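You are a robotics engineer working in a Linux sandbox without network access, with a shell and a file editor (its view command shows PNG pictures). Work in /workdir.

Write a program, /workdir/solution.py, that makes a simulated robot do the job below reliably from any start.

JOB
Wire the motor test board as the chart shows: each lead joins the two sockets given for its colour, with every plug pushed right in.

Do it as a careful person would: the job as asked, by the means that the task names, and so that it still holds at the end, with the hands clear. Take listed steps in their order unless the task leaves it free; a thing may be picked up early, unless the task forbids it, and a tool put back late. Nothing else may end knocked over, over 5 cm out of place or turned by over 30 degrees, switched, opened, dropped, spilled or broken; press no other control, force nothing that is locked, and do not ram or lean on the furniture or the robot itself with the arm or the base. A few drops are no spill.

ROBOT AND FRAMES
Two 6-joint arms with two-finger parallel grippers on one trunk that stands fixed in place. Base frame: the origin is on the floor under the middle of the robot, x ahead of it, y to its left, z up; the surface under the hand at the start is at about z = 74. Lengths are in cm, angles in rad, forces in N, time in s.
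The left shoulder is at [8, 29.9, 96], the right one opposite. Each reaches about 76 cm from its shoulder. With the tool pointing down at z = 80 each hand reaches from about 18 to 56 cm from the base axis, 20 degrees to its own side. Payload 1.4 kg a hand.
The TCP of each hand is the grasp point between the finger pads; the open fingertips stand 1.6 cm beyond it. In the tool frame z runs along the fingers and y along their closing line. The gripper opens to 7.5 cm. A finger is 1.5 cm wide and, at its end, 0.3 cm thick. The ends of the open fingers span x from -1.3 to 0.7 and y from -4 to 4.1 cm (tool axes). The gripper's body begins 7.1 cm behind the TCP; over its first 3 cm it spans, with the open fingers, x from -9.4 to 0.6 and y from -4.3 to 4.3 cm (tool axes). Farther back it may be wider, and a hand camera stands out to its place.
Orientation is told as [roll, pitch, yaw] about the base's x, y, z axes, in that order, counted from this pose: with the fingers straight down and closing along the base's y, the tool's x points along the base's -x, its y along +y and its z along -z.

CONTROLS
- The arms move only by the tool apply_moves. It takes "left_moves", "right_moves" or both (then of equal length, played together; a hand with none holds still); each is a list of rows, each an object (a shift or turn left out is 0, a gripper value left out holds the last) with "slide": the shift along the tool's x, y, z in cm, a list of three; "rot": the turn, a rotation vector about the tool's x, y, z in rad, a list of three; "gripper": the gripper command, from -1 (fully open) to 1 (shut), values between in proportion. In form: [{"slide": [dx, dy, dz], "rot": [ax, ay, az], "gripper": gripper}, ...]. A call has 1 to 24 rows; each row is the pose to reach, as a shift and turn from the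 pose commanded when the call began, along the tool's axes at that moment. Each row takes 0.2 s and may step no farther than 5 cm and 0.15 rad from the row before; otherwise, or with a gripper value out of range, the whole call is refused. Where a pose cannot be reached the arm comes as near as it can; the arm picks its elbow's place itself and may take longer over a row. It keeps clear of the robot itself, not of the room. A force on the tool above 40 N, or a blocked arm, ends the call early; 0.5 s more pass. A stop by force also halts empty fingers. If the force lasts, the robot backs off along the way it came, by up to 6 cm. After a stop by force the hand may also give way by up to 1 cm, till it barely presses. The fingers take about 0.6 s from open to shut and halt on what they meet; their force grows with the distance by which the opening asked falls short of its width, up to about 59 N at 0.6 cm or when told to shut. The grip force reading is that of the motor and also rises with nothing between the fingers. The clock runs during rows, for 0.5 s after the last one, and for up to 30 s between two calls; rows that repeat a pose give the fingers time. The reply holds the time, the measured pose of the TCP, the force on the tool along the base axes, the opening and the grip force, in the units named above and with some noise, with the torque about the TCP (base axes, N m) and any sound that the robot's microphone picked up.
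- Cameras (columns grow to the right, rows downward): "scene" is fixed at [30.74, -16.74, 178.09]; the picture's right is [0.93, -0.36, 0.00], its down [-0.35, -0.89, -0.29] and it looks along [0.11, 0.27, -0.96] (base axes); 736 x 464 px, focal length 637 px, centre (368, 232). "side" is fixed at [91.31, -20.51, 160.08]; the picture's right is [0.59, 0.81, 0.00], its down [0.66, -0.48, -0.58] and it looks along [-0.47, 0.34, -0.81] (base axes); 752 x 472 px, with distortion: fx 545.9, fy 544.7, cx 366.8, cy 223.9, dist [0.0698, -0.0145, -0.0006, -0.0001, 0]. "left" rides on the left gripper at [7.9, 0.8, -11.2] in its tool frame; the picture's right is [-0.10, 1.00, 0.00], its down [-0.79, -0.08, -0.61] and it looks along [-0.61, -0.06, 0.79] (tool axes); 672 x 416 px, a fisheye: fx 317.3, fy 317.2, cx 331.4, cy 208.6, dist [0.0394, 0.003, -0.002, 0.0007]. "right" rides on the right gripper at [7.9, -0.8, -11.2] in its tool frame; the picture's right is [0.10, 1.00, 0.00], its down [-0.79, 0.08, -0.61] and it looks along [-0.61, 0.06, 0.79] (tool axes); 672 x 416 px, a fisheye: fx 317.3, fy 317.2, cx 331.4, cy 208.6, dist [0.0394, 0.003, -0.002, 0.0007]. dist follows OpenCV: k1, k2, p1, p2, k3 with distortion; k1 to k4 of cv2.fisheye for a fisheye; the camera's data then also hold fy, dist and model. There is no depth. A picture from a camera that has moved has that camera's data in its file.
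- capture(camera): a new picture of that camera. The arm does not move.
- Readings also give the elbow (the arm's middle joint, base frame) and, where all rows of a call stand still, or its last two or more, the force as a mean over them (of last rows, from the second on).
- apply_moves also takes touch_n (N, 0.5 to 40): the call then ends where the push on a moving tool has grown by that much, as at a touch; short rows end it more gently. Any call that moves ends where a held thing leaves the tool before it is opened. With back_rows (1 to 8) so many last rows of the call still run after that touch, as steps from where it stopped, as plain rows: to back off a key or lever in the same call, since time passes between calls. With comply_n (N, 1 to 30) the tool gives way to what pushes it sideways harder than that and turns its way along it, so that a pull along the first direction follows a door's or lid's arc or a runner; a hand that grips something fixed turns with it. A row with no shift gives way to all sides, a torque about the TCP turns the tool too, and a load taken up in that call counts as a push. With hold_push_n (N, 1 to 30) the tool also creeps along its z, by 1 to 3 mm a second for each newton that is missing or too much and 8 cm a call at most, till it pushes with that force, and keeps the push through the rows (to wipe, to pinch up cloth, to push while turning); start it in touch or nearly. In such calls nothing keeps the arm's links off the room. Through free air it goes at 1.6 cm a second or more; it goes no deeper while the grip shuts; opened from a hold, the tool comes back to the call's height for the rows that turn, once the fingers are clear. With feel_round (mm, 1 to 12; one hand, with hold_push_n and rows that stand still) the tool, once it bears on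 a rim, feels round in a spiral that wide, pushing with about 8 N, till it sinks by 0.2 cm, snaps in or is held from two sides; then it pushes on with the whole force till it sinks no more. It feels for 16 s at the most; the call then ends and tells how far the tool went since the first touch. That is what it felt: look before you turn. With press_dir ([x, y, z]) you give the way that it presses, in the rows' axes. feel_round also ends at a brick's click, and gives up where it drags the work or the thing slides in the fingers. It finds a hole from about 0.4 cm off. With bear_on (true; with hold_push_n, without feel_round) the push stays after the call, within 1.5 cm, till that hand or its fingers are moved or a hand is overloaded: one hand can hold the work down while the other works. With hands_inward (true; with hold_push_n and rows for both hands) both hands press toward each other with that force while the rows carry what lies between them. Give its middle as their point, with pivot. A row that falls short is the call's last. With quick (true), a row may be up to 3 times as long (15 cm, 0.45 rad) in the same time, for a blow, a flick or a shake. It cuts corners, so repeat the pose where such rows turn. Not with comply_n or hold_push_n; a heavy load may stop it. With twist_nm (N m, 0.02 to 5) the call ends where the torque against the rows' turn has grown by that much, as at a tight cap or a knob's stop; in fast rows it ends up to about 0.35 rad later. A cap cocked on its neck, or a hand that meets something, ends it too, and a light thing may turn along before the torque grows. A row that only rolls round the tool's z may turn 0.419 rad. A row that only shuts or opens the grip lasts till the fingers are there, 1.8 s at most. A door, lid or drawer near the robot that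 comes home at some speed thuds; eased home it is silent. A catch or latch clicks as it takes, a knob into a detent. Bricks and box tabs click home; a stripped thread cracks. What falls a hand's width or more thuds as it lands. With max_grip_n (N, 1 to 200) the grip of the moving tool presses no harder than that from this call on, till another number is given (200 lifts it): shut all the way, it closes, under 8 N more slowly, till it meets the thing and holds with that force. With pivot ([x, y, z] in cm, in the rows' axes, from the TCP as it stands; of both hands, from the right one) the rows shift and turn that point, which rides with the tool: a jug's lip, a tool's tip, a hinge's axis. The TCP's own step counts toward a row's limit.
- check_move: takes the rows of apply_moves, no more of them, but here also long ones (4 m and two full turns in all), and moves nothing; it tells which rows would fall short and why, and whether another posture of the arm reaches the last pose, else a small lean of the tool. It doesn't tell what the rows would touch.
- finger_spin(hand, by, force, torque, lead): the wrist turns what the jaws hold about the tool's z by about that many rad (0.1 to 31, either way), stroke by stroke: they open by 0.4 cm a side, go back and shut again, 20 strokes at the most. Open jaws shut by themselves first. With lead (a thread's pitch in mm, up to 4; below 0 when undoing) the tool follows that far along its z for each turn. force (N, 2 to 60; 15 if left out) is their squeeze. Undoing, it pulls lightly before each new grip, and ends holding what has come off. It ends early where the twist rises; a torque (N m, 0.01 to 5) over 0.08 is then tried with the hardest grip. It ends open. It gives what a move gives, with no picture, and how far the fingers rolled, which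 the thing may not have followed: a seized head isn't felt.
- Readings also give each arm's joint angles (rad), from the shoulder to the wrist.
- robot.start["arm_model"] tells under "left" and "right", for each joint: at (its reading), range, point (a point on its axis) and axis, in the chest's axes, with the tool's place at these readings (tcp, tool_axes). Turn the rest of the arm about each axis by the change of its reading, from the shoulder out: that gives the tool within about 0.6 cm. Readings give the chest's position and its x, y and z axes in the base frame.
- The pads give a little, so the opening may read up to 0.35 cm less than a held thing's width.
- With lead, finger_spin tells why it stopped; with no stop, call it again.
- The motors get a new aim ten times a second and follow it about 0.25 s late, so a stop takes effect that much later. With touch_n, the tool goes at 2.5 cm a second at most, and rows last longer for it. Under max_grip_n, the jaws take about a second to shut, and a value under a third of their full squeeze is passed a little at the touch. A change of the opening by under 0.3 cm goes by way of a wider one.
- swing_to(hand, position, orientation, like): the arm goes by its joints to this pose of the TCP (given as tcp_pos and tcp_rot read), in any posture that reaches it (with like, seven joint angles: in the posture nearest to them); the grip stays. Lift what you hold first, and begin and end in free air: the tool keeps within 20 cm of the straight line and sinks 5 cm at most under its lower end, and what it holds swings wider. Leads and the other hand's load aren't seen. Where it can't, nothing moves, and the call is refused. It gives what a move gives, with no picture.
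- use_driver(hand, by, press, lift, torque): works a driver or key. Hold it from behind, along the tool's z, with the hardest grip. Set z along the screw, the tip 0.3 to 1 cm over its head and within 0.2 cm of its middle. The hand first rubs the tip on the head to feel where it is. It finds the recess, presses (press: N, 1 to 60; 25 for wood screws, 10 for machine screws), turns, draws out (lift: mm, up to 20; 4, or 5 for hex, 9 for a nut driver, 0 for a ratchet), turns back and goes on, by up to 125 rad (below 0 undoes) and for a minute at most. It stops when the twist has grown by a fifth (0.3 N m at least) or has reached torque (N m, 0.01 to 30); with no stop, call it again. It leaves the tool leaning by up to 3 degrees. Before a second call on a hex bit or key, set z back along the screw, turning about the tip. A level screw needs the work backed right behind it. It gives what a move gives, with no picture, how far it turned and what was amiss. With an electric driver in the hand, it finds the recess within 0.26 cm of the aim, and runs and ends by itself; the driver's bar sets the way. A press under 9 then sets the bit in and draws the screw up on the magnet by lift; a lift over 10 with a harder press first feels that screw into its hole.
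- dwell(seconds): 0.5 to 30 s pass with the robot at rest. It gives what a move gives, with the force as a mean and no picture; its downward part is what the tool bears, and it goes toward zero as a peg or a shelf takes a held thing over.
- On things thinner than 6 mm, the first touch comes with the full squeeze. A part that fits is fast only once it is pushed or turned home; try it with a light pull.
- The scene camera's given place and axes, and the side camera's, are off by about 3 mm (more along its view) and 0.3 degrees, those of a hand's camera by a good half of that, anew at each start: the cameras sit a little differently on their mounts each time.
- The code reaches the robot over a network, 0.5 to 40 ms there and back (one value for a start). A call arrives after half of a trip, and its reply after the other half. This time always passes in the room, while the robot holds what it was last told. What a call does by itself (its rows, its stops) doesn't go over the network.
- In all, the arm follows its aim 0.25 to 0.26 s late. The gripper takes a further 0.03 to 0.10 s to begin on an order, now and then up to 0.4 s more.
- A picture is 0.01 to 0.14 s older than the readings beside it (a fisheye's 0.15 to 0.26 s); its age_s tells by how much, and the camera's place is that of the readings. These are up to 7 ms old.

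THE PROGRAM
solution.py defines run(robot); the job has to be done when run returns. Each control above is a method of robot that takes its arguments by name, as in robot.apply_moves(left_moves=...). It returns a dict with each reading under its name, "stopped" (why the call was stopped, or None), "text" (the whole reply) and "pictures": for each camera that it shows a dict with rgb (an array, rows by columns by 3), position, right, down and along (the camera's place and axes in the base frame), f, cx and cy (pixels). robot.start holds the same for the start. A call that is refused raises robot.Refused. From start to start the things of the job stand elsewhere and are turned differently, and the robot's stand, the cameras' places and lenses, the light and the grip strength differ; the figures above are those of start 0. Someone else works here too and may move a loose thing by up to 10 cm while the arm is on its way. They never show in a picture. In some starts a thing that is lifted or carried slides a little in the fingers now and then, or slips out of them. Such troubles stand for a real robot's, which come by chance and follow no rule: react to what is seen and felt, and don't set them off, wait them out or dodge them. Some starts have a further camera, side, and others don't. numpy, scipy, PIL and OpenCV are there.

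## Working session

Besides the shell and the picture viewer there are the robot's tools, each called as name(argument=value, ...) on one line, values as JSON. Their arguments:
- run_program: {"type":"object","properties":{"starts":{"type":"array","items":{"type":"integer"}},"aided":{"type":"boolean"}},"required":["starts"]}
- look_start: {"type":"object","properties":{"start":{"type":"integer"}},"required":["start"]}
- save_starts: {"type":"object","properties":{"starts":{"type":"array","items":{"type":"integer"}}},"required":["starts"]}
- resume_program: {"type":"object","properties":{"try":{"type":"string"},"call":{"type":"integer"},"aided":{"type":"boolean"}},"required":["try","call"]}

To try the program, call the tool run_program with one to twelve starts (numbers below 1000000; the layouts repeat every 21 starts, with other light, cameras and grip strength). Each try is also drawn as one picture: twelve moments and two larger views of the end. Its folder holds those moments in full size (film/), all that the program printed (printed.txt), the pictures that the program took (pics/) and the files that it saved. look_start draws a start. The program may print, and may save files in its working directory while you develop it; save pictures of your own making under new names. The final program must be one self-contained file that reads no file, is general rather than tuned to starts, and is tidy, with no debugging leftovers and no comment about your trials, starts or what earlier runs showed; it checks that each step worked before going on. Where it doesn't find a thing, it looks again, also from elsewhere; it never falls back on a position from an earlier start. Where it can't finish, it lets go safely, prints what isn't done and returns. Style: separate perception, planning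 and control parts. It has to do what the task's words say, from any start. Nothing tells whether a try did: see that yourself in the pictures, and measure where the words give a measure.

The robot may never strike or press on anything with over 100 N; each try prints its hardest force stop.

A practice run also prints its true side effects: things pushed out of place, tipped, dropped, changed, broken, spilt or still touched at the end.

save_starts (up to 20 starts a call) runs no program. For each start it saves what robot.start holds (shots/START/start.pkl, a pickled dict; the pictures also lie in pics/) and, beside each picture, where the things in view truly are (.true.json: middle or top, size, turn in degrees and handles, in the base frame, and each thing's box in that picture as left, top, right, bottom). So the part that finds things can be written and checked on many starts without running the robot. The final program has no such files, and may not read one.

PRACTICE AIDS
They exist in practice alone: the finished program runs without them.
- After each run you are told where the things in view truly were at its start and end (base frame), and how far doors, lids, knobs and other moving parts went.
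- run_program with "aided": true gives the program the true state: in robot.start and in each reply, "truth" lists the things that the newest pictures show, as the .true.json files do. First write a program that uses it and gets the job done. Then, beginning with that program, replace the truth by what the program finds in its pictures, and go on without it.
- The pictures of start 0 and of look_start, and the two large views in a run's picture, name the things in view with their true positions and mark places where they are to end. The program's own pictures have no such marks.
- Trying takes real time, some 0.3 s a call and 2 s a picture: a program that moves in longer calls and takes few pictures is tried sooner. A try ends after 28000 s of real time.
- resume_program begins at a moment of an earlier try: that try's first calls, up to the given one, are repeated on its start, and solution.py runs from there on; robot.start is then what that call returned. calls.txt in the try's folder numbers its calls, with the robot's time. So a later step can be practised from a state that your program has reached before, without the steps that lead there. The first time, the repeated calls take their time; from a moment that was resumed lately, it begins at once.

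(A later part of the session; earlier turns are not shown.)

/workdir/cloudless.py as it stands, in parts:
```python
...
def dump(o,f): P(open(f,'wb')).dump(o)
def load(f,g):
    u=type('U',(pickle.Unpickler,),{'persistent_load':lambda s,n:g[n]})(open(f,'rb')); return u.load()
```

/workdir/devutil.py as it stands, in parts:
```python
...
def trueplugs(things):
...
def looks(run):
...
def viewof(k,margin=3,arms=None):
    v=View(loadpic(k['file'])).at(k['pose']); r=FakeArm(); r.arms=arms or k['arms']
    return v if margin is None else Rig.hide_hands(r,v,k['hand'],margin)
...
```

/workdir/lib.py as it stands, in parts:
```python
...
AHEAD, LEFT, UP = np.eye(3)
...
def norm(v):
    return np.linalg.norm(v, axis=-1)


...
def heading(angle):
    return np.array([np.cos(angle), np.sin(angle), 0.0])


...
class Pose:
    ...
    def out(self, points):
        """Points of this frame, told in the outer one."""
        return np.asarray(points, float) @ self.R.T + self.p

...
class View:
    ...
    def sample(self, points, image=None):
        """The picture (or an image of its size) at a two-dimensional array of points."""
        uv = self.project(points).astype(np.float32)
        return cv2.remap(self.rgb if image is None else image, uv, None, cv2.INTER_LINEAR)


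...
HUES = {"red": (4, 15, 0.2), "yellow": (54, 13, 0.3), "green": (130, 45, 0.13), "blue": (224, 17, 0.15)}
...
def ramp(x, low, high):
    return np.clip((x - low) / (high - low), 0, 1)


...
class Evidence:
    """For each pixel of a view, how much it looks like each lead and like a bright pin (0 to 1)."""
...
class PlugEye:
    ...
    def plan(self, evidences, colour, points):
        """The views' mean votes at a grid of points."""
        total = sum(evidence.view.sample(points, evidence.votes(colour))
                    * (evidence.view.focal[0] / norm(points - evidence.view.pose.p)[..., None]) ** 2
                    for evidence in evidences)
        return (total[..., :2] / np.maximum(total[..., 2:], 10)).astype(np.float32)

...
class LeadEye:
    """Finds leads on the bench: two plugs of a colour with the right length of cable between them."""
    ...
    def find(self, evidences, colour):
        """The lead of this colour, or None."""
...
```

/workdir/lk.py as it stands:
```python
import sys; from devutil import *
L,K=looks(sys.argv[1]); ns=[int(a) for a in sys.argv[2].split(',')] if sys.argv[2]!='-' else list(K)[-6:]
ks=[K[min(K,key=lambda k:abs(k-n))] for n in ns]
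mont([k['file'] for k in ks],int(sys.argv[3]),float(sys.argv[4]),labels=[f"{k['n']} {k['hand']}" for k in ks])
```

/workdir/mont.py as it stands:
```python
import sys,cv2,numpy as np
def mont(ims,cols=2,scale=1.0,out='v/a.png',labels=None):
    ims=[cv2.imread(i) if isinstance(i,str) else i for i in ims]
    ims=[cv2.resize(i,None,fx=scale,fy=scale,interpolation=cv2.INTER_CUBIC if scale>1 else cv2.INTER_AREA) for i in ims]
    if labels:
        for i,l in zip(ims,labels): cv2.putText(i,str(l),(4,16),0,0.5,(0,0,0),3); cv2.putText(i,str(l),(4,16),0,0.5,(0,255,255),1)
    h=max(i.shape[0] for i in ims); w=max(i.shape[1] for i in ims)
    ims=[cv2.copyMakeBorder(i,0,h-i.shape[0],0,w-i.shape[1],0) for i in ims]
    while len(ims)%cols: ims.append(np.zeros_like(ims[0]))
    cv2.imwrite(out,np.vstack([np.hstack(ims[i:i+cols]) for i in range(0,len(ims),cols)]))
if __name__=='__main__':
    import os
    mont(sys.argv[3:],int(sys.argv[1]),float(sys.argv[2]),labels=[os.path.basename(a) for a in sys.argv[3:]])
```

```bash
cd /workdir; python3 pr.py 027 | grep -v "no lead was" | grep . ; awk '/SEAT 2 red/{n++} n' runs/027_start90/notes.txt | grep -v " push \| tip " | cut -c1-220 | head -40; grep "next\|SEAT" runs/027_start90/notes.txt | cut -c1-120
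```

```text
027_start86 5:F17  8:F19  1:F16  4:F14  3:F17  7:F19  0:F16  2:F17  6:F14  9:F22
027_start88 1:F18 dips5[-0.2, 0.1]  4:F16 s0.37  5:F18  8:F17  3:F17  7:F15  0:F19  2:F16  6:F16  9:F16 dips2[0.1, 0.0]
027_start89 5:F17  8:F15  1:F19  4:F15  3:F17  7:F17  6:F14  9:F16  0:F18  2:F15
027_start90 5:F18  8:F20  1:F16  4:F16  6:F15  9:F23 dips8[-0.6, -0.3]  0:F15  2:F14  
  
  
  
  
  
  
  
  
  
  
  
  
  
[342 t484 r1262] SEAT 2 red truth=([49.5, 8.2, 79.1], 0)
[342 t484 r1262] checkpoint
[344 t489 r1268] look left doubt=1.2 n=9 d=[ 0.08 -0.05 -0.03] a=[ 0.19 -0.1   0.44]
[348 t491 r1277] found black [16.2 19.8 74.7]h88 s0.54 e[-20.4  21.7   0.1] | [ 29.6 -46.3  74.6]h-100 s0.47 e[ -2.6 -19.4  -0.1] | [44.2 -9.3 74.7]h-43 s0.46 e[ 7.9 -8.1  0.1] | [ 15.2 -12.9  74.7]h75 s0.40 e[-16.8  14.
[348 t491 r1318] TROUBLE what=no lead was found that a hand can take
[348 t491 r1318] checkpoint
[350 t524 r1341] look left doubt=1.2 n=9 d=[ 0.13 -0.14 -0.01] a=[ 0.1  -0.23  0.1 ]
[354 t526 r1350] found black [ 29.6 -46.4  74.6]h-101 s0.47 e[ -2.6 -19.4  -0.1] | [44.1 -9.3 74.7]h-44 s0.46 e[ 7.8 -8.1  0.2] | [16.3 20.4 74.7]h98 s0.42 e[-20.3  22.3   0.1] | [ 44.8 -19.   74.6]h-98 s0.41 e[12.7  7.9
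[354 t526 r1388] TROUBLE what=no lead was found that a hand can take
[354 t526 r1388] checkpoint
[356 t558 r1409] look left doubt=1.2 n=8 d=[ 0.19 -0.08 -0.02] a=[ 0.01 -0.07  0.06]
[360 t560 r1418] found black [ 29.7 -46.3  74.7]h-100 s0.46 e[ -2.5 -19.4  -0. ] | [16.4 16.9 74.7]h-100 s0.41 e[-20.3  18.1   0.1] | [16.4 20.1 74.7]h98 s0.41 e[-20.2  22.    0.1] | [ 42.7 -46.2  74.6]h-79 s0.30 e[ 10.7
[360 t560 r1458] TROUBLE what=no lead was found that a hand can take
[360 t560 r1458] checkpoint
[362 t592 r1478] look left doubt=1.2 n=9 d=[ 0.09 -0.09  0.06] a=[ 0.1  -0.2  -0.01]
[366 t595 r1485] found black [44.1 -9.3 74.7]h-43 s0.46 e[ 7.8 -8.1  0.2] | [ 29.6 -46.2  74.6]h-100 s0.45 e[ -2.6 -19.3  -0. ] | [16.4 20.1 74.7]h96 s0.43 e[-20.3  22.    0.1] | [ 15.  -15.4  75. ]h85 s0.29 e[-17.1  12.
[366 t595 r1519] TROUBLE what=no lead was found that a hand can take
[366 t595 r1519] checkpoint
[368 t627 r1532] look left doubt=1.2 n=9 d=[ 0.09 -0.09  0.01] a=[ 0.22 -0.3  -0.06]
[372 t629 r1539] found black [16.4 19.4 74.7]h83 s0.50 e[-20.2  21.3   0.1] | [44.2 -9.3 74.7]h-43 s0.48 e[ 7.9 -8.1  0.1] | [ 29.6 -46.3  74.6]h-100 s0.44 e[ -2.5 -19.4  -0.1] | [ 44.8 -19.2  74.6]h-99 s0.42 e[12.7  7.7
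[372 t629 r1576] TROUBLE what=no lead was found that a hand can take
[372 t629 r1576] checkpoint
[378 t664 r1598] found black [ 29.6 -46.3  74.6]h-99 s0.46 e[ -2.6 -19.4  -0.1] | [44.2 -9.3 74.7]h-43 s0.46 e[ 7.9 -8.1  0.1] | [16.3 20.5 74.6]h99 s0.41 e[-20.3  22.4   0. ] | [ 15.1 -16.   74.7]h82 s0.32 e[-17.   11.7
[384 t670 r1609] found black [ 29.7 -46.4  74.6]h-102 s0.50 e[ -2.4 -19.5  -0.1] | [44.2 -9.4 74.7]h-44 s0.46 e[ 7.9 -8.2  0.1] | [ 23.4 -50.   74.6]h-144 s0.34 e[ -9.  -22.9  -0. ] | [ 42.7 -46.4  74.6]h-79 s0.30 e[ 10.
[390 t678 r1621] found black [44.3 -9.5 74.7]h-44 s0.45 e[ 8.  -8.3  0.1] | [ 29.7 -46.4  74.6]h-102 s0.43 e[ -2.5 -19.5  -0.1] | [ 42.7 -46.3  74.6]h-79 s0.30 e[ 10.7 -19.4  -0.1]
[390 t678 r1621] TROUBLE what=no lead was found that a hand can take
[390 t678 r1621] checkpoint
[396 t686 r1632] found black [ 29.6 -46.3  74.6]h-100 s0.46 e[ -2.6 -19.4  -0.1] | [44.2 -9.3 74.7]h-43 s0.46 e[ 7.9 -8.1  0.1] | [16.2 20.1 74.7]h96 s0.42 e[-20.4  22.    0.1] | [16.2 17.1 74.6]h-97 s0.41 e[-20.4  18.3 
[396 t686 r1670] TROUBLE what=no lead was found that a hand can take
[396 t686 r1670] checkpoint
[398 t718 r1684] look left doubt=1.2 n=9 d=[ 0.15 -0.1   0.05] a=[ 0.19 -0.12  0.02]
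[402 t720 r1692] found black [ 29.6 -46.3  74.6]h-100 s0.47 e[ -2.6 -19.4  -0.1] | [16.3 20.1 74.7]h96 s0.45 e[-20.3  22.    0.1] | [44.1 -9.2 74.7]h-42 s0.44 e[ 7.8 -8.   0.1] | [ 44.8 -19.   74.6]h-98 s0.40 e[12.6  7.9
[402 t720 r1730] TROUBLE what=no lead was found that a hand can take
[402 t720 r1730] checkpoint
[404 t752 r1743] look left doubt=1.2 n=9 d=[ 0.15 -0.05 -0.01] a=[ 0.18 -0.3   0.06]
[408 t755 r1750] found black [44.1 -9.2 74.7]h-42 s0.46 e[ 7.8 -8.   0.1] | [ 29.6 -46.3  74.6]h-99 s0.46 e[ -2.6 -19.4  -0.1] | [ 44.8 -19.   74.6]h-99 s0.44 e[12.7  7.9 -0.1] | [16.4 20.2 74.7]h95 s0.43 e[-20.3  22.1  
[408 t755 r1789] TROUBLE what=no lead was found that a hand can take
[408 t755 r1789] checkpoint
[410 t787 r1803] look left doubt=1.2 n=9 d=[ 0.13 -0.11 -0.05] a=[ 0.13 -0.29 -0.02]
[414 t790 r1810] found black [44.2 -9.4 74.7]h-43 s0.46 e[ 7.9 -8.1  0.1] | [ 29.6 -46.4  74.6]h-99 s0.46 e[ -2.6 -19.5  -0.1] | [16.2 20.5 74.7]h96 s0.45 e[-20.4  22.4   0.1] | [ 15.2 -11.9  74.7]h-79 s0.42 e[-16.9  15.
[13 t11 r29] next picks={'left': 'green', 'right': 'green'} place=None
[51 t69 r143] SEAT 5 green truth=([49.5, -5.6, 79.1], 1)
[76 t107 r243] SEAT 8 green truth=([49.5, -20.6, 79.1], 1)
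[82 t114 r267] next picks={'left': 'yellow', 'right': 'yellow'} place=None
[119 t169 r453] SEAT 1 yellow truth=([49.5, 13.6, 79.1], 1)
[144 t207 r556] SEAT 4 yellow truth=([49.5, -1.4, 79.1], 0)
[150 t214 r575] next picks={'left': 'blue', 'right': 'blue'} place=None
[189 t272 r759] SEAT 6 blue truth=([49.5, -11.0, 79.1], 1)
[265 t375 r1041] SEAT 9 blue truth=([49.5, -24.8, 79.1], 1)
[271 t382 r1054] next picks={'left': 'red', 'right': 'red'} place=None
[317 t448 r1190] SEAT 0 red truth=([49.5, 17.8, 79.1], 0)
[342 t484 r1262] SEAT 2 red truth=([49.5, 8.2, 79.1], 0)
```

View /workdir/runs/027_start90/film.png

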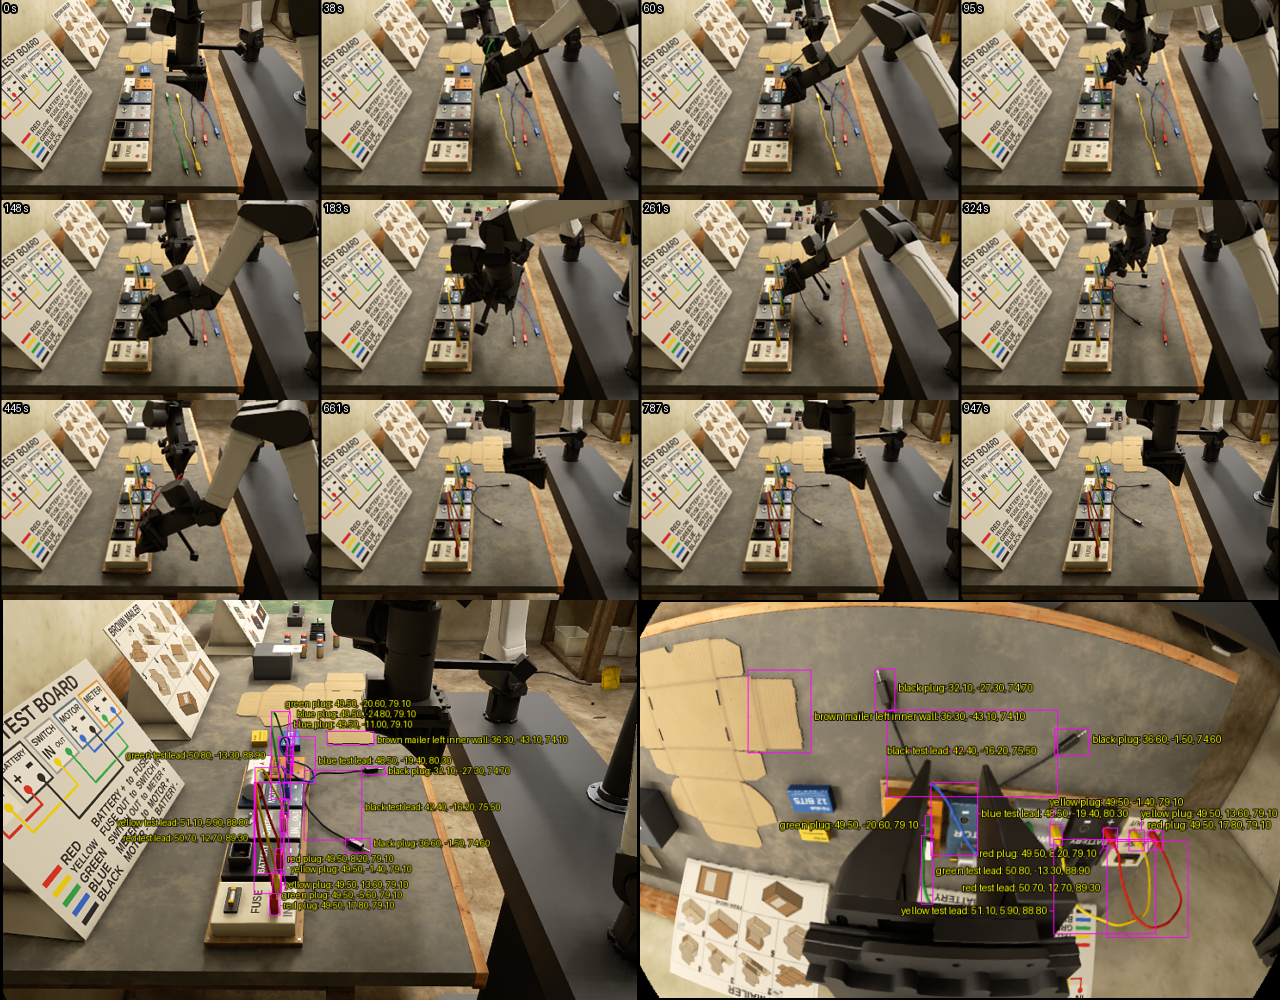

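```bash
cd /workdir; grep "found" runs/027_start90/notes.txt | sed -n '1,14p' | grep -v "green\|yellow" | cut -c1-330; python3 lk.py 027_start90 147,150,345,348 2 1
```

```text
[13 t11 r25] found red [28.3  6.3 74.7]h88 s0.87 e[-0.1 -0.6  0.1] | [ 24.3 -30.5  74.6]h-89 s0.71 e[-0.1 -0.5  0. ] | [32.  24.8 74.6]h3 s0.48 e[ 4.  17.6  0. ]
[13 t11 r27] found blue [24.   2.6 74.7]h95 s0.81 e[-0.2 -0.7  0.1] | [ 35.  -32.4  74.6]h-66 s0.79 e[-0.1 -0.5  0. ] | [ 29.  -18.8  74.6]h-72 s0.25 e[-6.1 13.1  0. ]
[13 t11 r28] found black [31.9  7.  74.6]h87 s0.59 e[-0.2 -0.6  0. ] | [ 29.5 -46.5  74.6]h-99 s0.47 e[  2.5 -17.4   0. ] | [16.3 20.6 74.7]h97 s0.43 e[-15.8  13.    0.1] | [ 27.6 -27.1  74.7]h-105 s0.37 e[0.5 2.  0.1] | [ 15.  -14.5  74.7]h86 s0.29 e[-12.   15.4   0.1] | [ 14.9 -16.6  74.7]h93 s0.27 e[-12.1  13.3   0.1]
[82 t114 r264] found red [28.3  6.3 74.6]h88 s0.86 e[-0.1 -0.6  0. ] | [ 24.3 -30.4  74.6]h-89 s0.70 e[-0.1 -0.4  0. ] | [32.1 24.8 74.6]h2 s0.47 e[ 4.1 17.5  0. ]
[82 t114 r265] found blue [24.   2.6 74.6]h95 s0.80 e[-0.1 -0.7  0. ] | [ 35.  -32.4  74.6]h-66 s0.79 e[-0.1 -0.4  0. ]
[82 t114 r266] found black [31.9  7.  74.6]h87 s0.55 e[-0.2 -0.6  0. ] | [ 29.5 -46.4  74.6]h-100 s0.46 e[  2.5 -17.3   0. ] | [16.2 19.5 74.7]h85 s0.45 e[-15.8  11.9   0.1] | [ 27.7 -27.1  74.6]h-105 s0.38 e[0.6 2.  0. ] | [ 15.  -14.3  74.7]h86 s0.28 e[-12.   15.6   0.1] | [ 14.9 -18.5  74.7]h-93 s0.26 e[-12.1  10.6   0.1]
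[150 t214 r573] found red [28.4  6.3 74.7]h87 s0.87 e[-0.  -0.6  0. ] | [ 24.4 -30.5  74.6]h-88 s0.65 e[ 0.  -0.5  0. ] | [32.1 24.8 74.6]h3 s0.48 e[ 4.1 17.6  0. ]
[150 t214 r573] found blue [24.   2.6 74.6]h95 s0.80 e[-0.1 -0.7  0. ] | [ 35.  -32.4  74.7]h-66 s0.78 e[-0.1 -0.4  0.1]
[150 t214 r574] found black [31.9  7.  74.6]h87 s0.62 e[-0.2 -0.6  0. ] | [16.2 19.7 74.6]h88 s0.49 e[-15.9  12.1   0. ] | [ 15.1 -12.1  74.6]h-78 s0.43 e[-11.8  17.1   0. ] | [ 29.6 -46.4  74.6]h-100 s0.42 e[  2.5 -17.3   0. ] | [ 15.  -16.   74.7]h82 s0.33 e[-11.9  13.9   0.1]
[271 t382 r1052] found red [28.3  6.3 74.6]h88 s0.86 e[-0.  -0.6  0. ] | [ 24.4 -30.4  74.6]h-88 s0.68 e[-0.  -0.4  0. ] | [32.  24.9 74.6]h2 s0.48 e[ 4.  17.6  0. ]
[271 t382 r1053] found black [44.2 -9.3 74.7]h-42 s0.46 e[ 7.9 -8.1  0.1] | [ 29.6 -46.4  74.6]h-99 s0.46 e[ -2.6 -19.5  -0.1] | [16.1 20.  74.7]h87 s0.45 e[-20.4  21.9   0.1] | [ 44.8 -19.1  74.6]h-99 s0.44 e[12.6  7.9 -0.1] | [ 15.  -15.4  74.8]h85 s0.28 e[-17.1  12.3   0.1]
```

View /workdir/v/a.png

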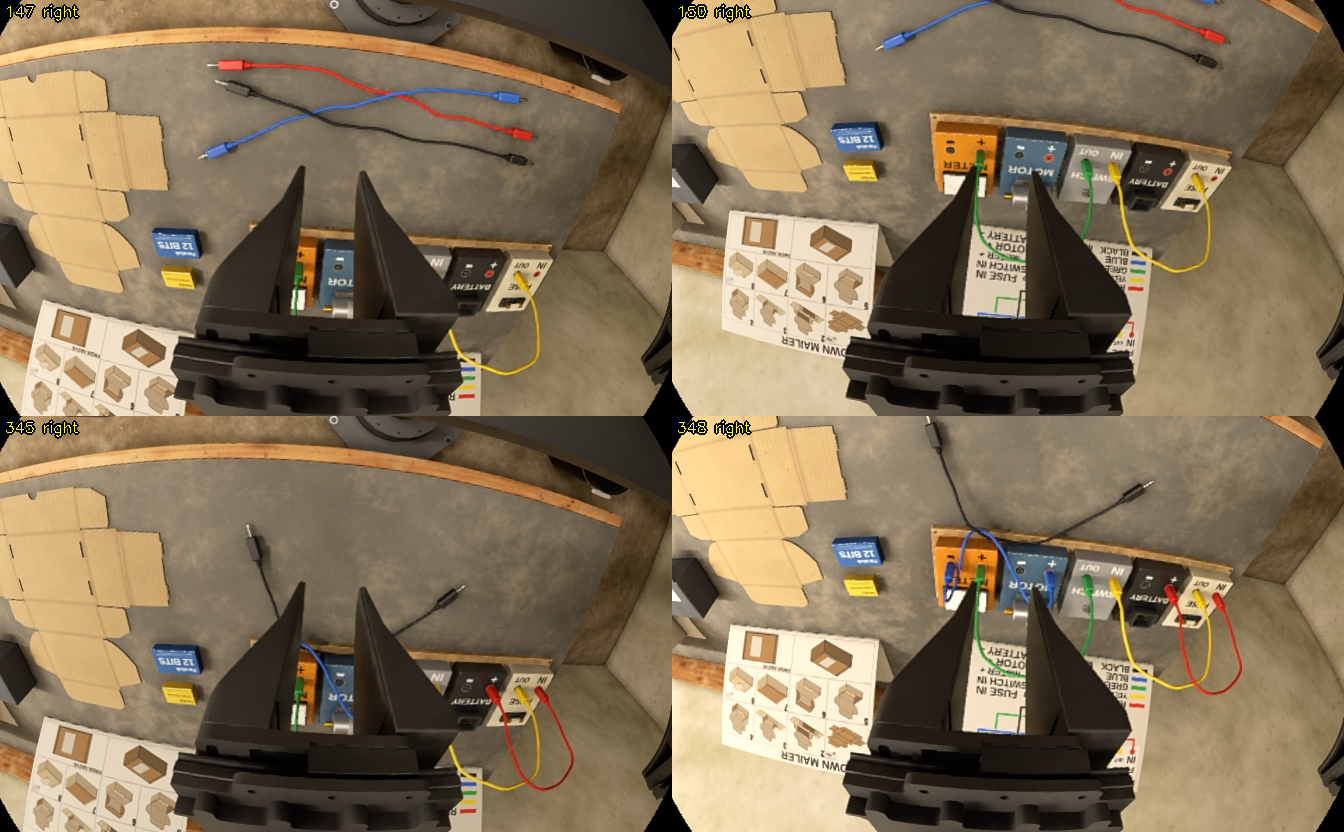

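```bash
cd /workdir; cat > surveys.py <<'E'
"survey sets: (run, [looks], board, truth plugs)"
from devutil import *
import lib; lib.note_plugs=lambda *a:None
def collect():
    S=[]
    for d in sorted(glob.glob('/workdir/runs/0[1-9]*')):
        run=os.path.basename(d)
        if int(run[:3])<16 or not os.path.exists(d+'/notes.txt') or not os.path.exists(d+'/log.pkl'): continue
        try: L,K=looks(run)
        except Exception as e: continue
        ns=sorted({int(l[1:].split()[0]) for l in open(d+'/notes.txt') if '] found ' in l}); seen=[]
        for n in ns:
            ks=[K[k] for k in (n-4,n-3,n-1,n) if k in K]
            if len(ks)<4: continue
            th={}
            for k in ks:
                for t in k['truth']: th[(t['name'],tuple(np.round(np.array(t['centre'])/3)) if 'plug' in t['name'] else 0)]=t
            tp=[p for p in trueplugs(list(th.values())) if p[1][2]<76]
            key=tuple(sorted((c,*np.round(p[:2])) for c,p,a in tp))
            if seen.count(key)>=2 or not tp: continue
            seen.append(key); S.append(dict(run=run,n=n,ks=[{a:b for a,b in k.items() if a!='truth'} for k in ks],tp=tp))
    return S
def evs(s): return [Evidence(viewof(k),40) for k in s['ks']]
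if __name__=='__main__':
    S=collect(); pickle.dump(S,open('/workdir/v/surveys.pkl','wb')); print(len(S),len({s['run'] for s in S}),sum(any(c=='black' for c,_,_ in s['tp']) for s in S))
else: S=pickle.load(open('/workdir/v/surveys.pkl','rb'))
E
python3 surveys.py; cat > /tmp/b1.py <<'E'
import sys; sys.path.insert(0,'/workdir')
from surveys import *
part=int(sys.argv[1]); out=[]
for i,s in list(enumerate(S))[part::2]:
    T=[p for c,p,a in s['tp'] if c=='black']
    if len(T)!=2: continue
    eye=LeadEye(s['ks'][-1]['board']); ev=evs(s); got=[]
    lib.note_plugs=lambda k,p: got.extend(p)
    lead=eye.find(ev,'black')
    sc=[max([q.score for q in got if norm(q.centre-p)<1.3],default=0) for p in T]; fp=max([q.score for q in got if min(norm(q.centre-p) for p in T)>1.3],default=0)
    ok=bool(lead) and len(lead.plugs)==2 and all(min(norm(q.centre-p) for p in T)<1.3 for q in lead.plugs)
    out.append((i,s['run'],s['n'],ok,sc,fp,lead and getattr(lead,'dev',None)))
pickle.dump(out,open(f'/tmp/b1_{part}.pkl','wb'))
E
cat > /tmp/b2.py <<'E'
import pickle,numpy as np
R=sorted(pickle.load(open('/tmp/b1_0.pkl','rb'))+pickle.load(open('/tmp/b1_1.pkl','rb'))); q=(0,5,25,50,75,95,100)
print(len(R),'ok',sum(r[3] for r in R),'true',np.percentile([min(r[4]) for r in R],q).round(2),'false',np.percentile([r[5] for r in R],q).round(2))
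for r in R:
    if not r[3] or min(r[4])<0.35: print(r[0],r[1],r[2],r[3],np.round(r[4],2),round(r[5],2),r[6] and np.round(r[6],2))
E
time (python3 /tmp/b1.py 0 & python3 /tmp/b1.py 1; wait); python3 /tmp/b2.py
```

```text
139 22 73
73 ok 56 true [0.   0.   0.49 0.59 0.63 0.66 0.66] false [0.3  0.38 0.44 0.47 0.5  0.57 0.61]
30 022_start51 105 False [0.53 0.  ] 0.49 [ 1.59 34.87]
31 022_start51 173 False [0.51 0.  ] 0.5 [ 1.68 33.44]
32 022_start51 240 False [0.53 0.  ] 0.43 [ 1.65 31.68]
33 022_start51 334 False [0.54 0.  ] 0.53 [ 1.73 32.46]
38 022_start55 167 False [0.59 0.34] 0.48 None
39 022_start55 173 False [0.52 0.3 ] 0.58 None
40 022_start55 202 False [0.6 0. ] 0.44 None
41 022_start55 208 False [0.47 0.  ] 0.61 None
42 022_start55 234 False [0.64 0.27] 0.44 None
43 022_start55 240 False [0.57 0.  ] 0.59 None
44 022_start55 276 False [0.51 0.39] 0.41 [ 1.45 32.51]
133 027_start90 13 False [0.59 0.  ] 0.47 [ 1.71 29.97]
134 027_start90 82 False [0.55 0.  ] 0.46 [ 1.68 29.99]
135 027_start90 150 False [0.62 0.  ] 0.49 [ 1.43 35.88]
136 027_start90 271 False [0 0] 0.46 [ 1.41 35.72]
137 027_start90 348 False [0 0] 0.54 [ 1.76 32.82]
138 027_start90 354 False [0 0] 0.47 [ 1.34 35.76]
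real	1m0.479s
user	1m56.665s
sys	0m0.582s
```

```bash
cd /workdir; cat > /tmp/b3.py <<'E'
import sys; sys.path.insert(0,'/workdir')
from surveys import *
rows=[]
for a in sys.argv[1:]:
    i,j=map(int,a.split(':')); s=S[i]; p=[p for c,p,a in s['tp'] if c=='black']; p=sorted(p,key=lambda p:-p[1])[j]; ev=evs(s); ims=[]
    x,y=np.meshgrid(np.arange(5,-5,-.0625),np.arange(5,-5,-.0625),indexing='ij'); G=p+np.dstack([x,y,0*x])
    for e in ev: ims.append(e.view.sample(G)[...,::-1])
    for e in ev: m=(e.view.sample(G,e.maps['black'])*255).astype(np.uint8); ims.append(np.dstack([m,m,m]))
    rows.append(np.hstack(ims))
cv2.imwrite('/workdir/v/a.png',np.vstack(rows))
E
python3 /tmp/b3.py 30:1 30:0 135:1 137:0 137:1 40:1 41:1
```

```text
(no output)
```

View /workdir/v/a.png

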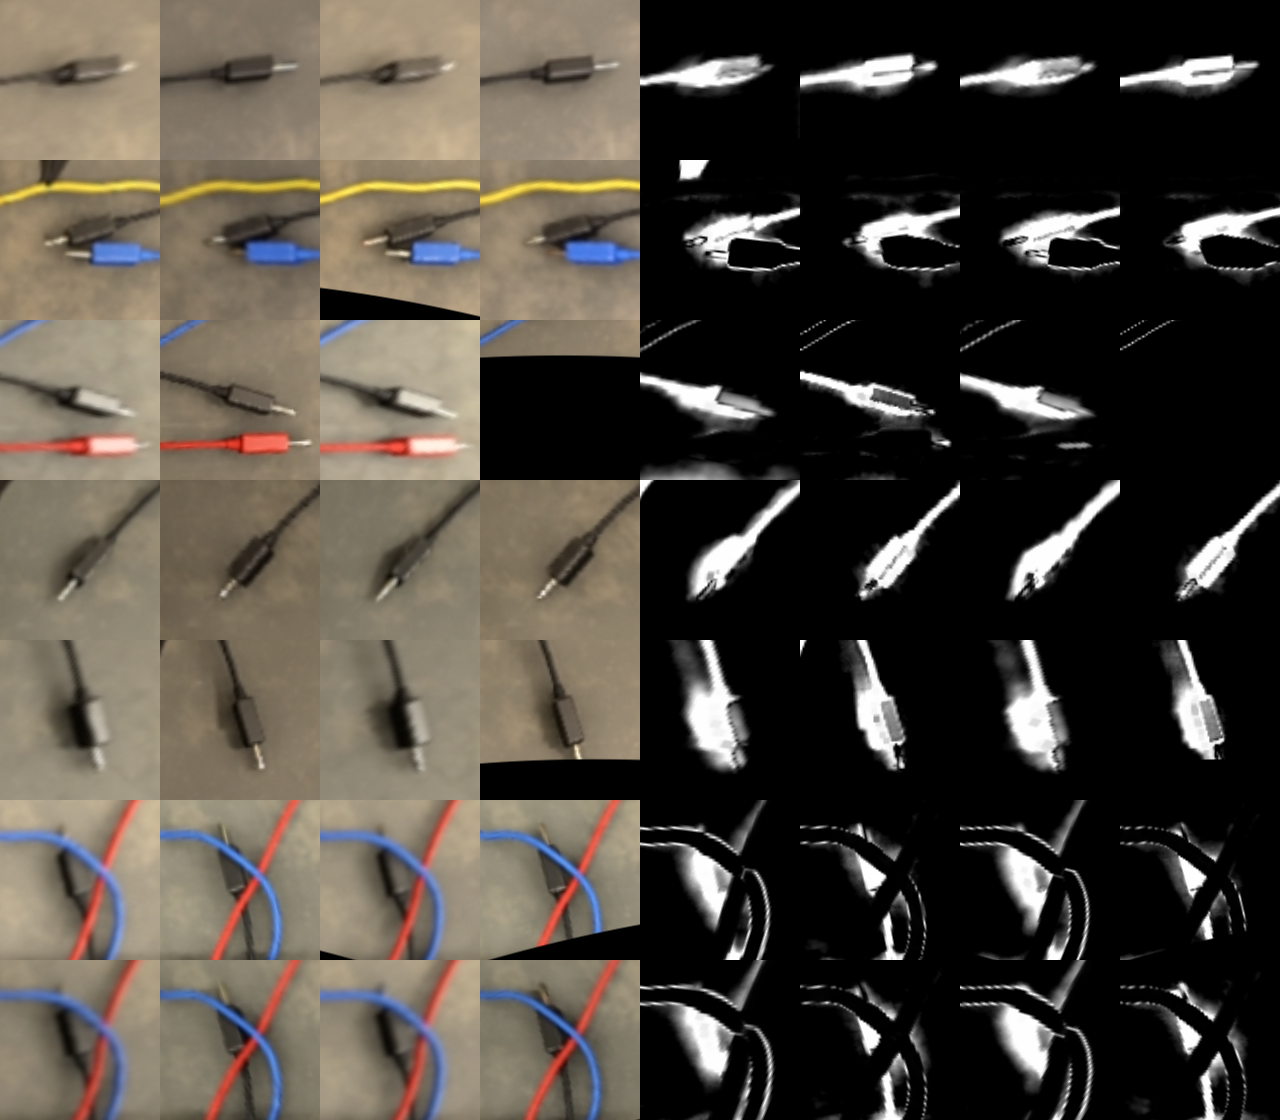

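```bash
cd /workdir; cat > /tmp/b4.py <<'E'
import sys; sys.path.insert(0,'/workdir')
from surveys import *
part=int(sys.argv[1]); out=[]
def newmaps(e,scale=7.9):
    rgb=e.view.rgb.astype(np.float32); L=cv2.GaussianBlur(np.log(rgb.mean(2)+8),(0,0),0.5)
    k=cv2.getStructuringElement(cv2.MORPH_ELLIPSE,(2*int(.45*scale)+1,)*2)
    col=np.max([e.maps[c] for c in HUES],0); plain=1-cv2.dilate(col,np.ones((5,5)))
    thin=ramp(cv2.morphologyEx(L,cv2.MORPH_BLACKHAT,k),0.06,0.3)*plain
    pin=ramp(cv2.morphologyEx(L,cv2.MORPH_TOPHAT,k),0.08,0.35)*plain
    return thin,pin
def peaks(eye,resp,points,n=14):
    best=resp.max(0).copy(); P=[]
    for _ in range(n):
        i,j=np.unravel_index(best.argmax(),best.shape); P.append((points[i,j],eye.yaws[resp[:,i,j].argmax()],best[i,j])); best[norm(points-points[i,j])<2.2]=-9
    return P
if __name__=='__main__':
  for i,s in list(enumerate(S))[part::2]:
    T=[(p,a) for c,p,a in s['tp'] if c=='black']
    if len(T)!=2 or any(a is None for p,a in T): continue
    le=LeadEye(s['ks'][-1]['board']); eye=le.plug_eye; ev=evs(s); points=le.grid+0.35*UP; res={}
    old=eye.plan(ev,'black',points)
    for e in ev: e.maps['thin'],e.maps['pin']=newmaps(e); e._votes={}
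    new=eye.plan(ev,'thin',points); low=eye.plan(ev,'thin',le.grid)
    np.savez_compressed(f'/tmp/plan_{i}.npz',old=old,new=new,low=low,points=points.astype(np.float32),T=np.array(T))
E
(python3 /tmp/b4.py 0 & python3 /tmp/b4.py 1; wait); python3 - <<'E'
import numpy as np,cv2,glob
rows=[]
for i in (30,135,137,5):
    try: d=np.load(f'/tmp/plan_{i}.npz')
    except: print('no',i); continue
    ims=[((a[::-1,::-1]+.5)*255).clip(0,255).astype(np.uint8) for a in (d['old'][...,0],d['low'][...,0],d['new'][...,1])]; rows.append(np.hstack(ims))
cv2.imwrite('/workdir/v/a.png',np.vstack(rows)); print(len(glob.glob('/tmp/plan_*')))
E
```

```text
no 5
63
```

View /workdir/v/a.png

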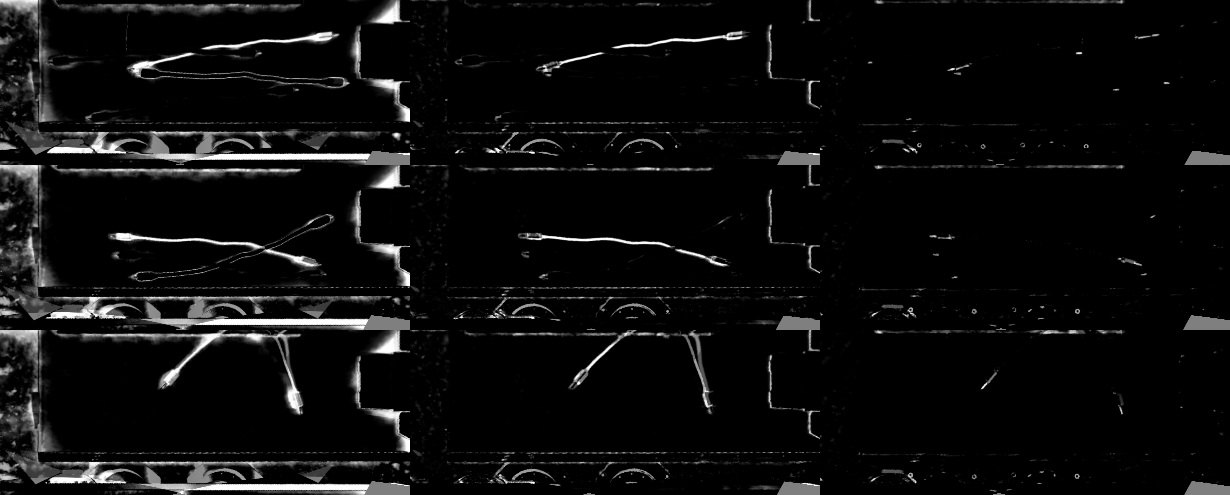

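```bash
cd /workdir; cat > /tmp/b5.py <<'E'
import sys; sys.path.insert(0,'/workdir')
from devutil import *
u, v = np.meshgrid(*[np.arange(-25, 26) * 0.2] * 2, indexing="ij"); yaws=np.arange(32)*np.pi/16
def box(a,c,a0,a1,c0,c1):
    w=ramp(a,a0-.1,a0+.1)*ramp(-a,-a1-.1,-a1+.1)*ramp(c,c0-.1,c0+.1)*ramp(-c,-c1-.1,-c1+.1); return (w/w.sum()).astype(np.float32)
def parts(d):
    dark,thin,pin=d['old'][...,0]+.5,d['low'][...,0]+.5,d['new'][...,1]+.5; out=[]
    wide=lambda m: cv2.dilate(m,np.ones((3,3)))
    thinw,pinw=wide(thin),wide(pin); body=np.maximum(dark,thin)
    for y in yaws:
        a,c=u*np.cos(y)+v*np.sin(y),v*np.cos(y)-u*np.sin(y); f=lambda m,*b: cv2.filter2D(m,-1,box(a,c,*b))
        out.append([f(thinw,-4.2,-1.9,-.1,.1)-.5*(f(thin,-4.2,-2.2,.7,1.1)+f(thin,-4.2,-2.2,-1.1,-.7)),f(body,-1.4,1.4,.2,.6),f(body,-1.4,1.4,-.6,-.2),f(pinw,1.8,3.1,-.1,.1),f(body,2.6,4.6,-.6,.6),
                    np.minimum(f(dark,-1.4,1.4,1.1,1.7),f(dark,-1.4,1.4,-1.7,-1.1))])
    return np.array(out).transpose(1,0,2,3)
def resp(P,w):
    tail,l,r,pin,ahead,side=P; b=np.minimum(l,r)
    return w[0]*np.minimum(tail,(l+r)/2)+w[1]*tail+w[2]*b+w[3]*pin-w[4]*ahead-w[5]*side
W=[(.4,.1,.2,.3,.3,.2),(.5,0,.2,.3,.4,.2),(.3,.2,.2,.3,.3,0),(.6,0,0,.4,.3,0),(0,.35,.35,.3,.3,.2)]
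R={w:[] for w in W}
for f in sorted(glob.glob('/tmp/plan_*'),key=lambda f:int(f[10:-4]))[::2]:
    d=dict(np.load(f)); P=parts(d); pts=d['points']
    for w in W:
        r=resp(P,w); best=r.max(0); C=[]
        for _ in range(10):
            i,j=np.unravel_index(best.argmax(),best.shape); C.append((pts[i,j],yaws[r[:,i,j].argmax()],best[i,j])); best[norm(pts-pts[i,j])<2.5]=-9
        fp=max(c[2] for c in C if min(norm(c[0]-p) for p,a in d['T'])>1.3)
        for p,a in d['T']:
            m=[(k,c[2],norm((c[0]-p)[:2]),np.degrees(np.arccos(np.clip(heading(c[1])@a,-1,1)))) for k,c in enumerate(C) if norm(c[0]-p)<1.3]
            R[w].append((int(f[10:-4]),*(m[0] if m else (99,0,9,99)),fp))
for w in W:
    A=np.array(R[w]); print(w,'rank>1:',[(int(a[0]),int(a[1])) for a in A if a[1]>1],'score',np.percentile(A[:,2],(5,25,50)).round(2),'fp',np.percentile(A[:,5],(50,90,100)).round(2),'err',np.percentile(A[:,3],(50,90)).round(2),np.percentile(A[:,4],(50,90)).round())
E
time python3 /tmp/b5.py
```

```text
(0.4, 0.1, 0.2, 0.3, 0.3, 0.2) rank>1: [] score [0.72 0.8  0.82] fp [0.58 0.65 0.69] err [0.49 0.73] [2. 7.]
(0.5, 0, 0.2, 0.3, 0.4, 0.2) rank>1: [] score [0.7  0.79 0.82] fp [0.56 0.64 0.67] err [0.48 0.73] [2. 7.]
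(0.3, 0.2, 0.2, 0.3, 0.3, 0) rank>1: [] score [0.74 0.81 0.84] fp [0.64 0.73 0.75] err [0.48 0.74] [2. 7.]
(0.6, 0, 0, 0.4, 0.3, 0) rank>1: [] score [0.72 0.78 0.81] fp [0.59 0.71 0.76] err [0.49 0.73] [2. 7.]
(0, 0.35, 0.35, 0.3, 0.3, 0.2) rank>1: [] score [0.75 0.8  0.83] fp [0.61 0.67 0.7 ] err [0.51 0.75] [2. 7.]
real	0m29.917s
user	0m29.562s
sys	0m0.540s
```

```bash
cd /workdir; ls; wc -l src/*; cat opt.json; cat build.py
```

```text
__pycache__
build.py
calls.py
cloudless.py
dev.py
devbot.py
devutil.py
ed.py
held.py
lastpics.py
lib.py
lk.py
mont.py
nt.sh
old
opt.json
parts
pics
plan21.py
pr.py
pushes.py
resume.txt
runs
shots
solution.py
src
start0
stiff.py
surveys.py
tab.py
tmpl.png
trials.py
v
   161 src/10_geometry.py
    80 src/20_view.py
   161 src/21_board.py
   215 src/22_plugs.py
   116 src/23_outline.py
   127 src/24_leads.py
    63 src/25_chart.py
   131 src/30_kinematics.py
   391 src/40_planning.py
   205 src/50_control.py
   306 src/60_skills.py
   150 src/70_job.py
    78 src/90_dev.py
  2184 total
{"limit":1100}
import glob,sys,re
src=''.join(open(f).read() for f in sorted(glob.glob('/workdir/src/[0-8]*.py')))
if 'final' in sys.argv:
    src=''.join(l for l in src.splitlines(True) if '#DEV' not in l)
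else:
    src+=''.join(open(f).read() for f in sorted(glob.glob('/workdir/src/9*.py')))
open('/workdir/lib.py','w').write(src)
if 'lib' not in sys.argv: open('/workdir/solution.py','w').write(src)
print(len(src.splitlines()),'lines')
```

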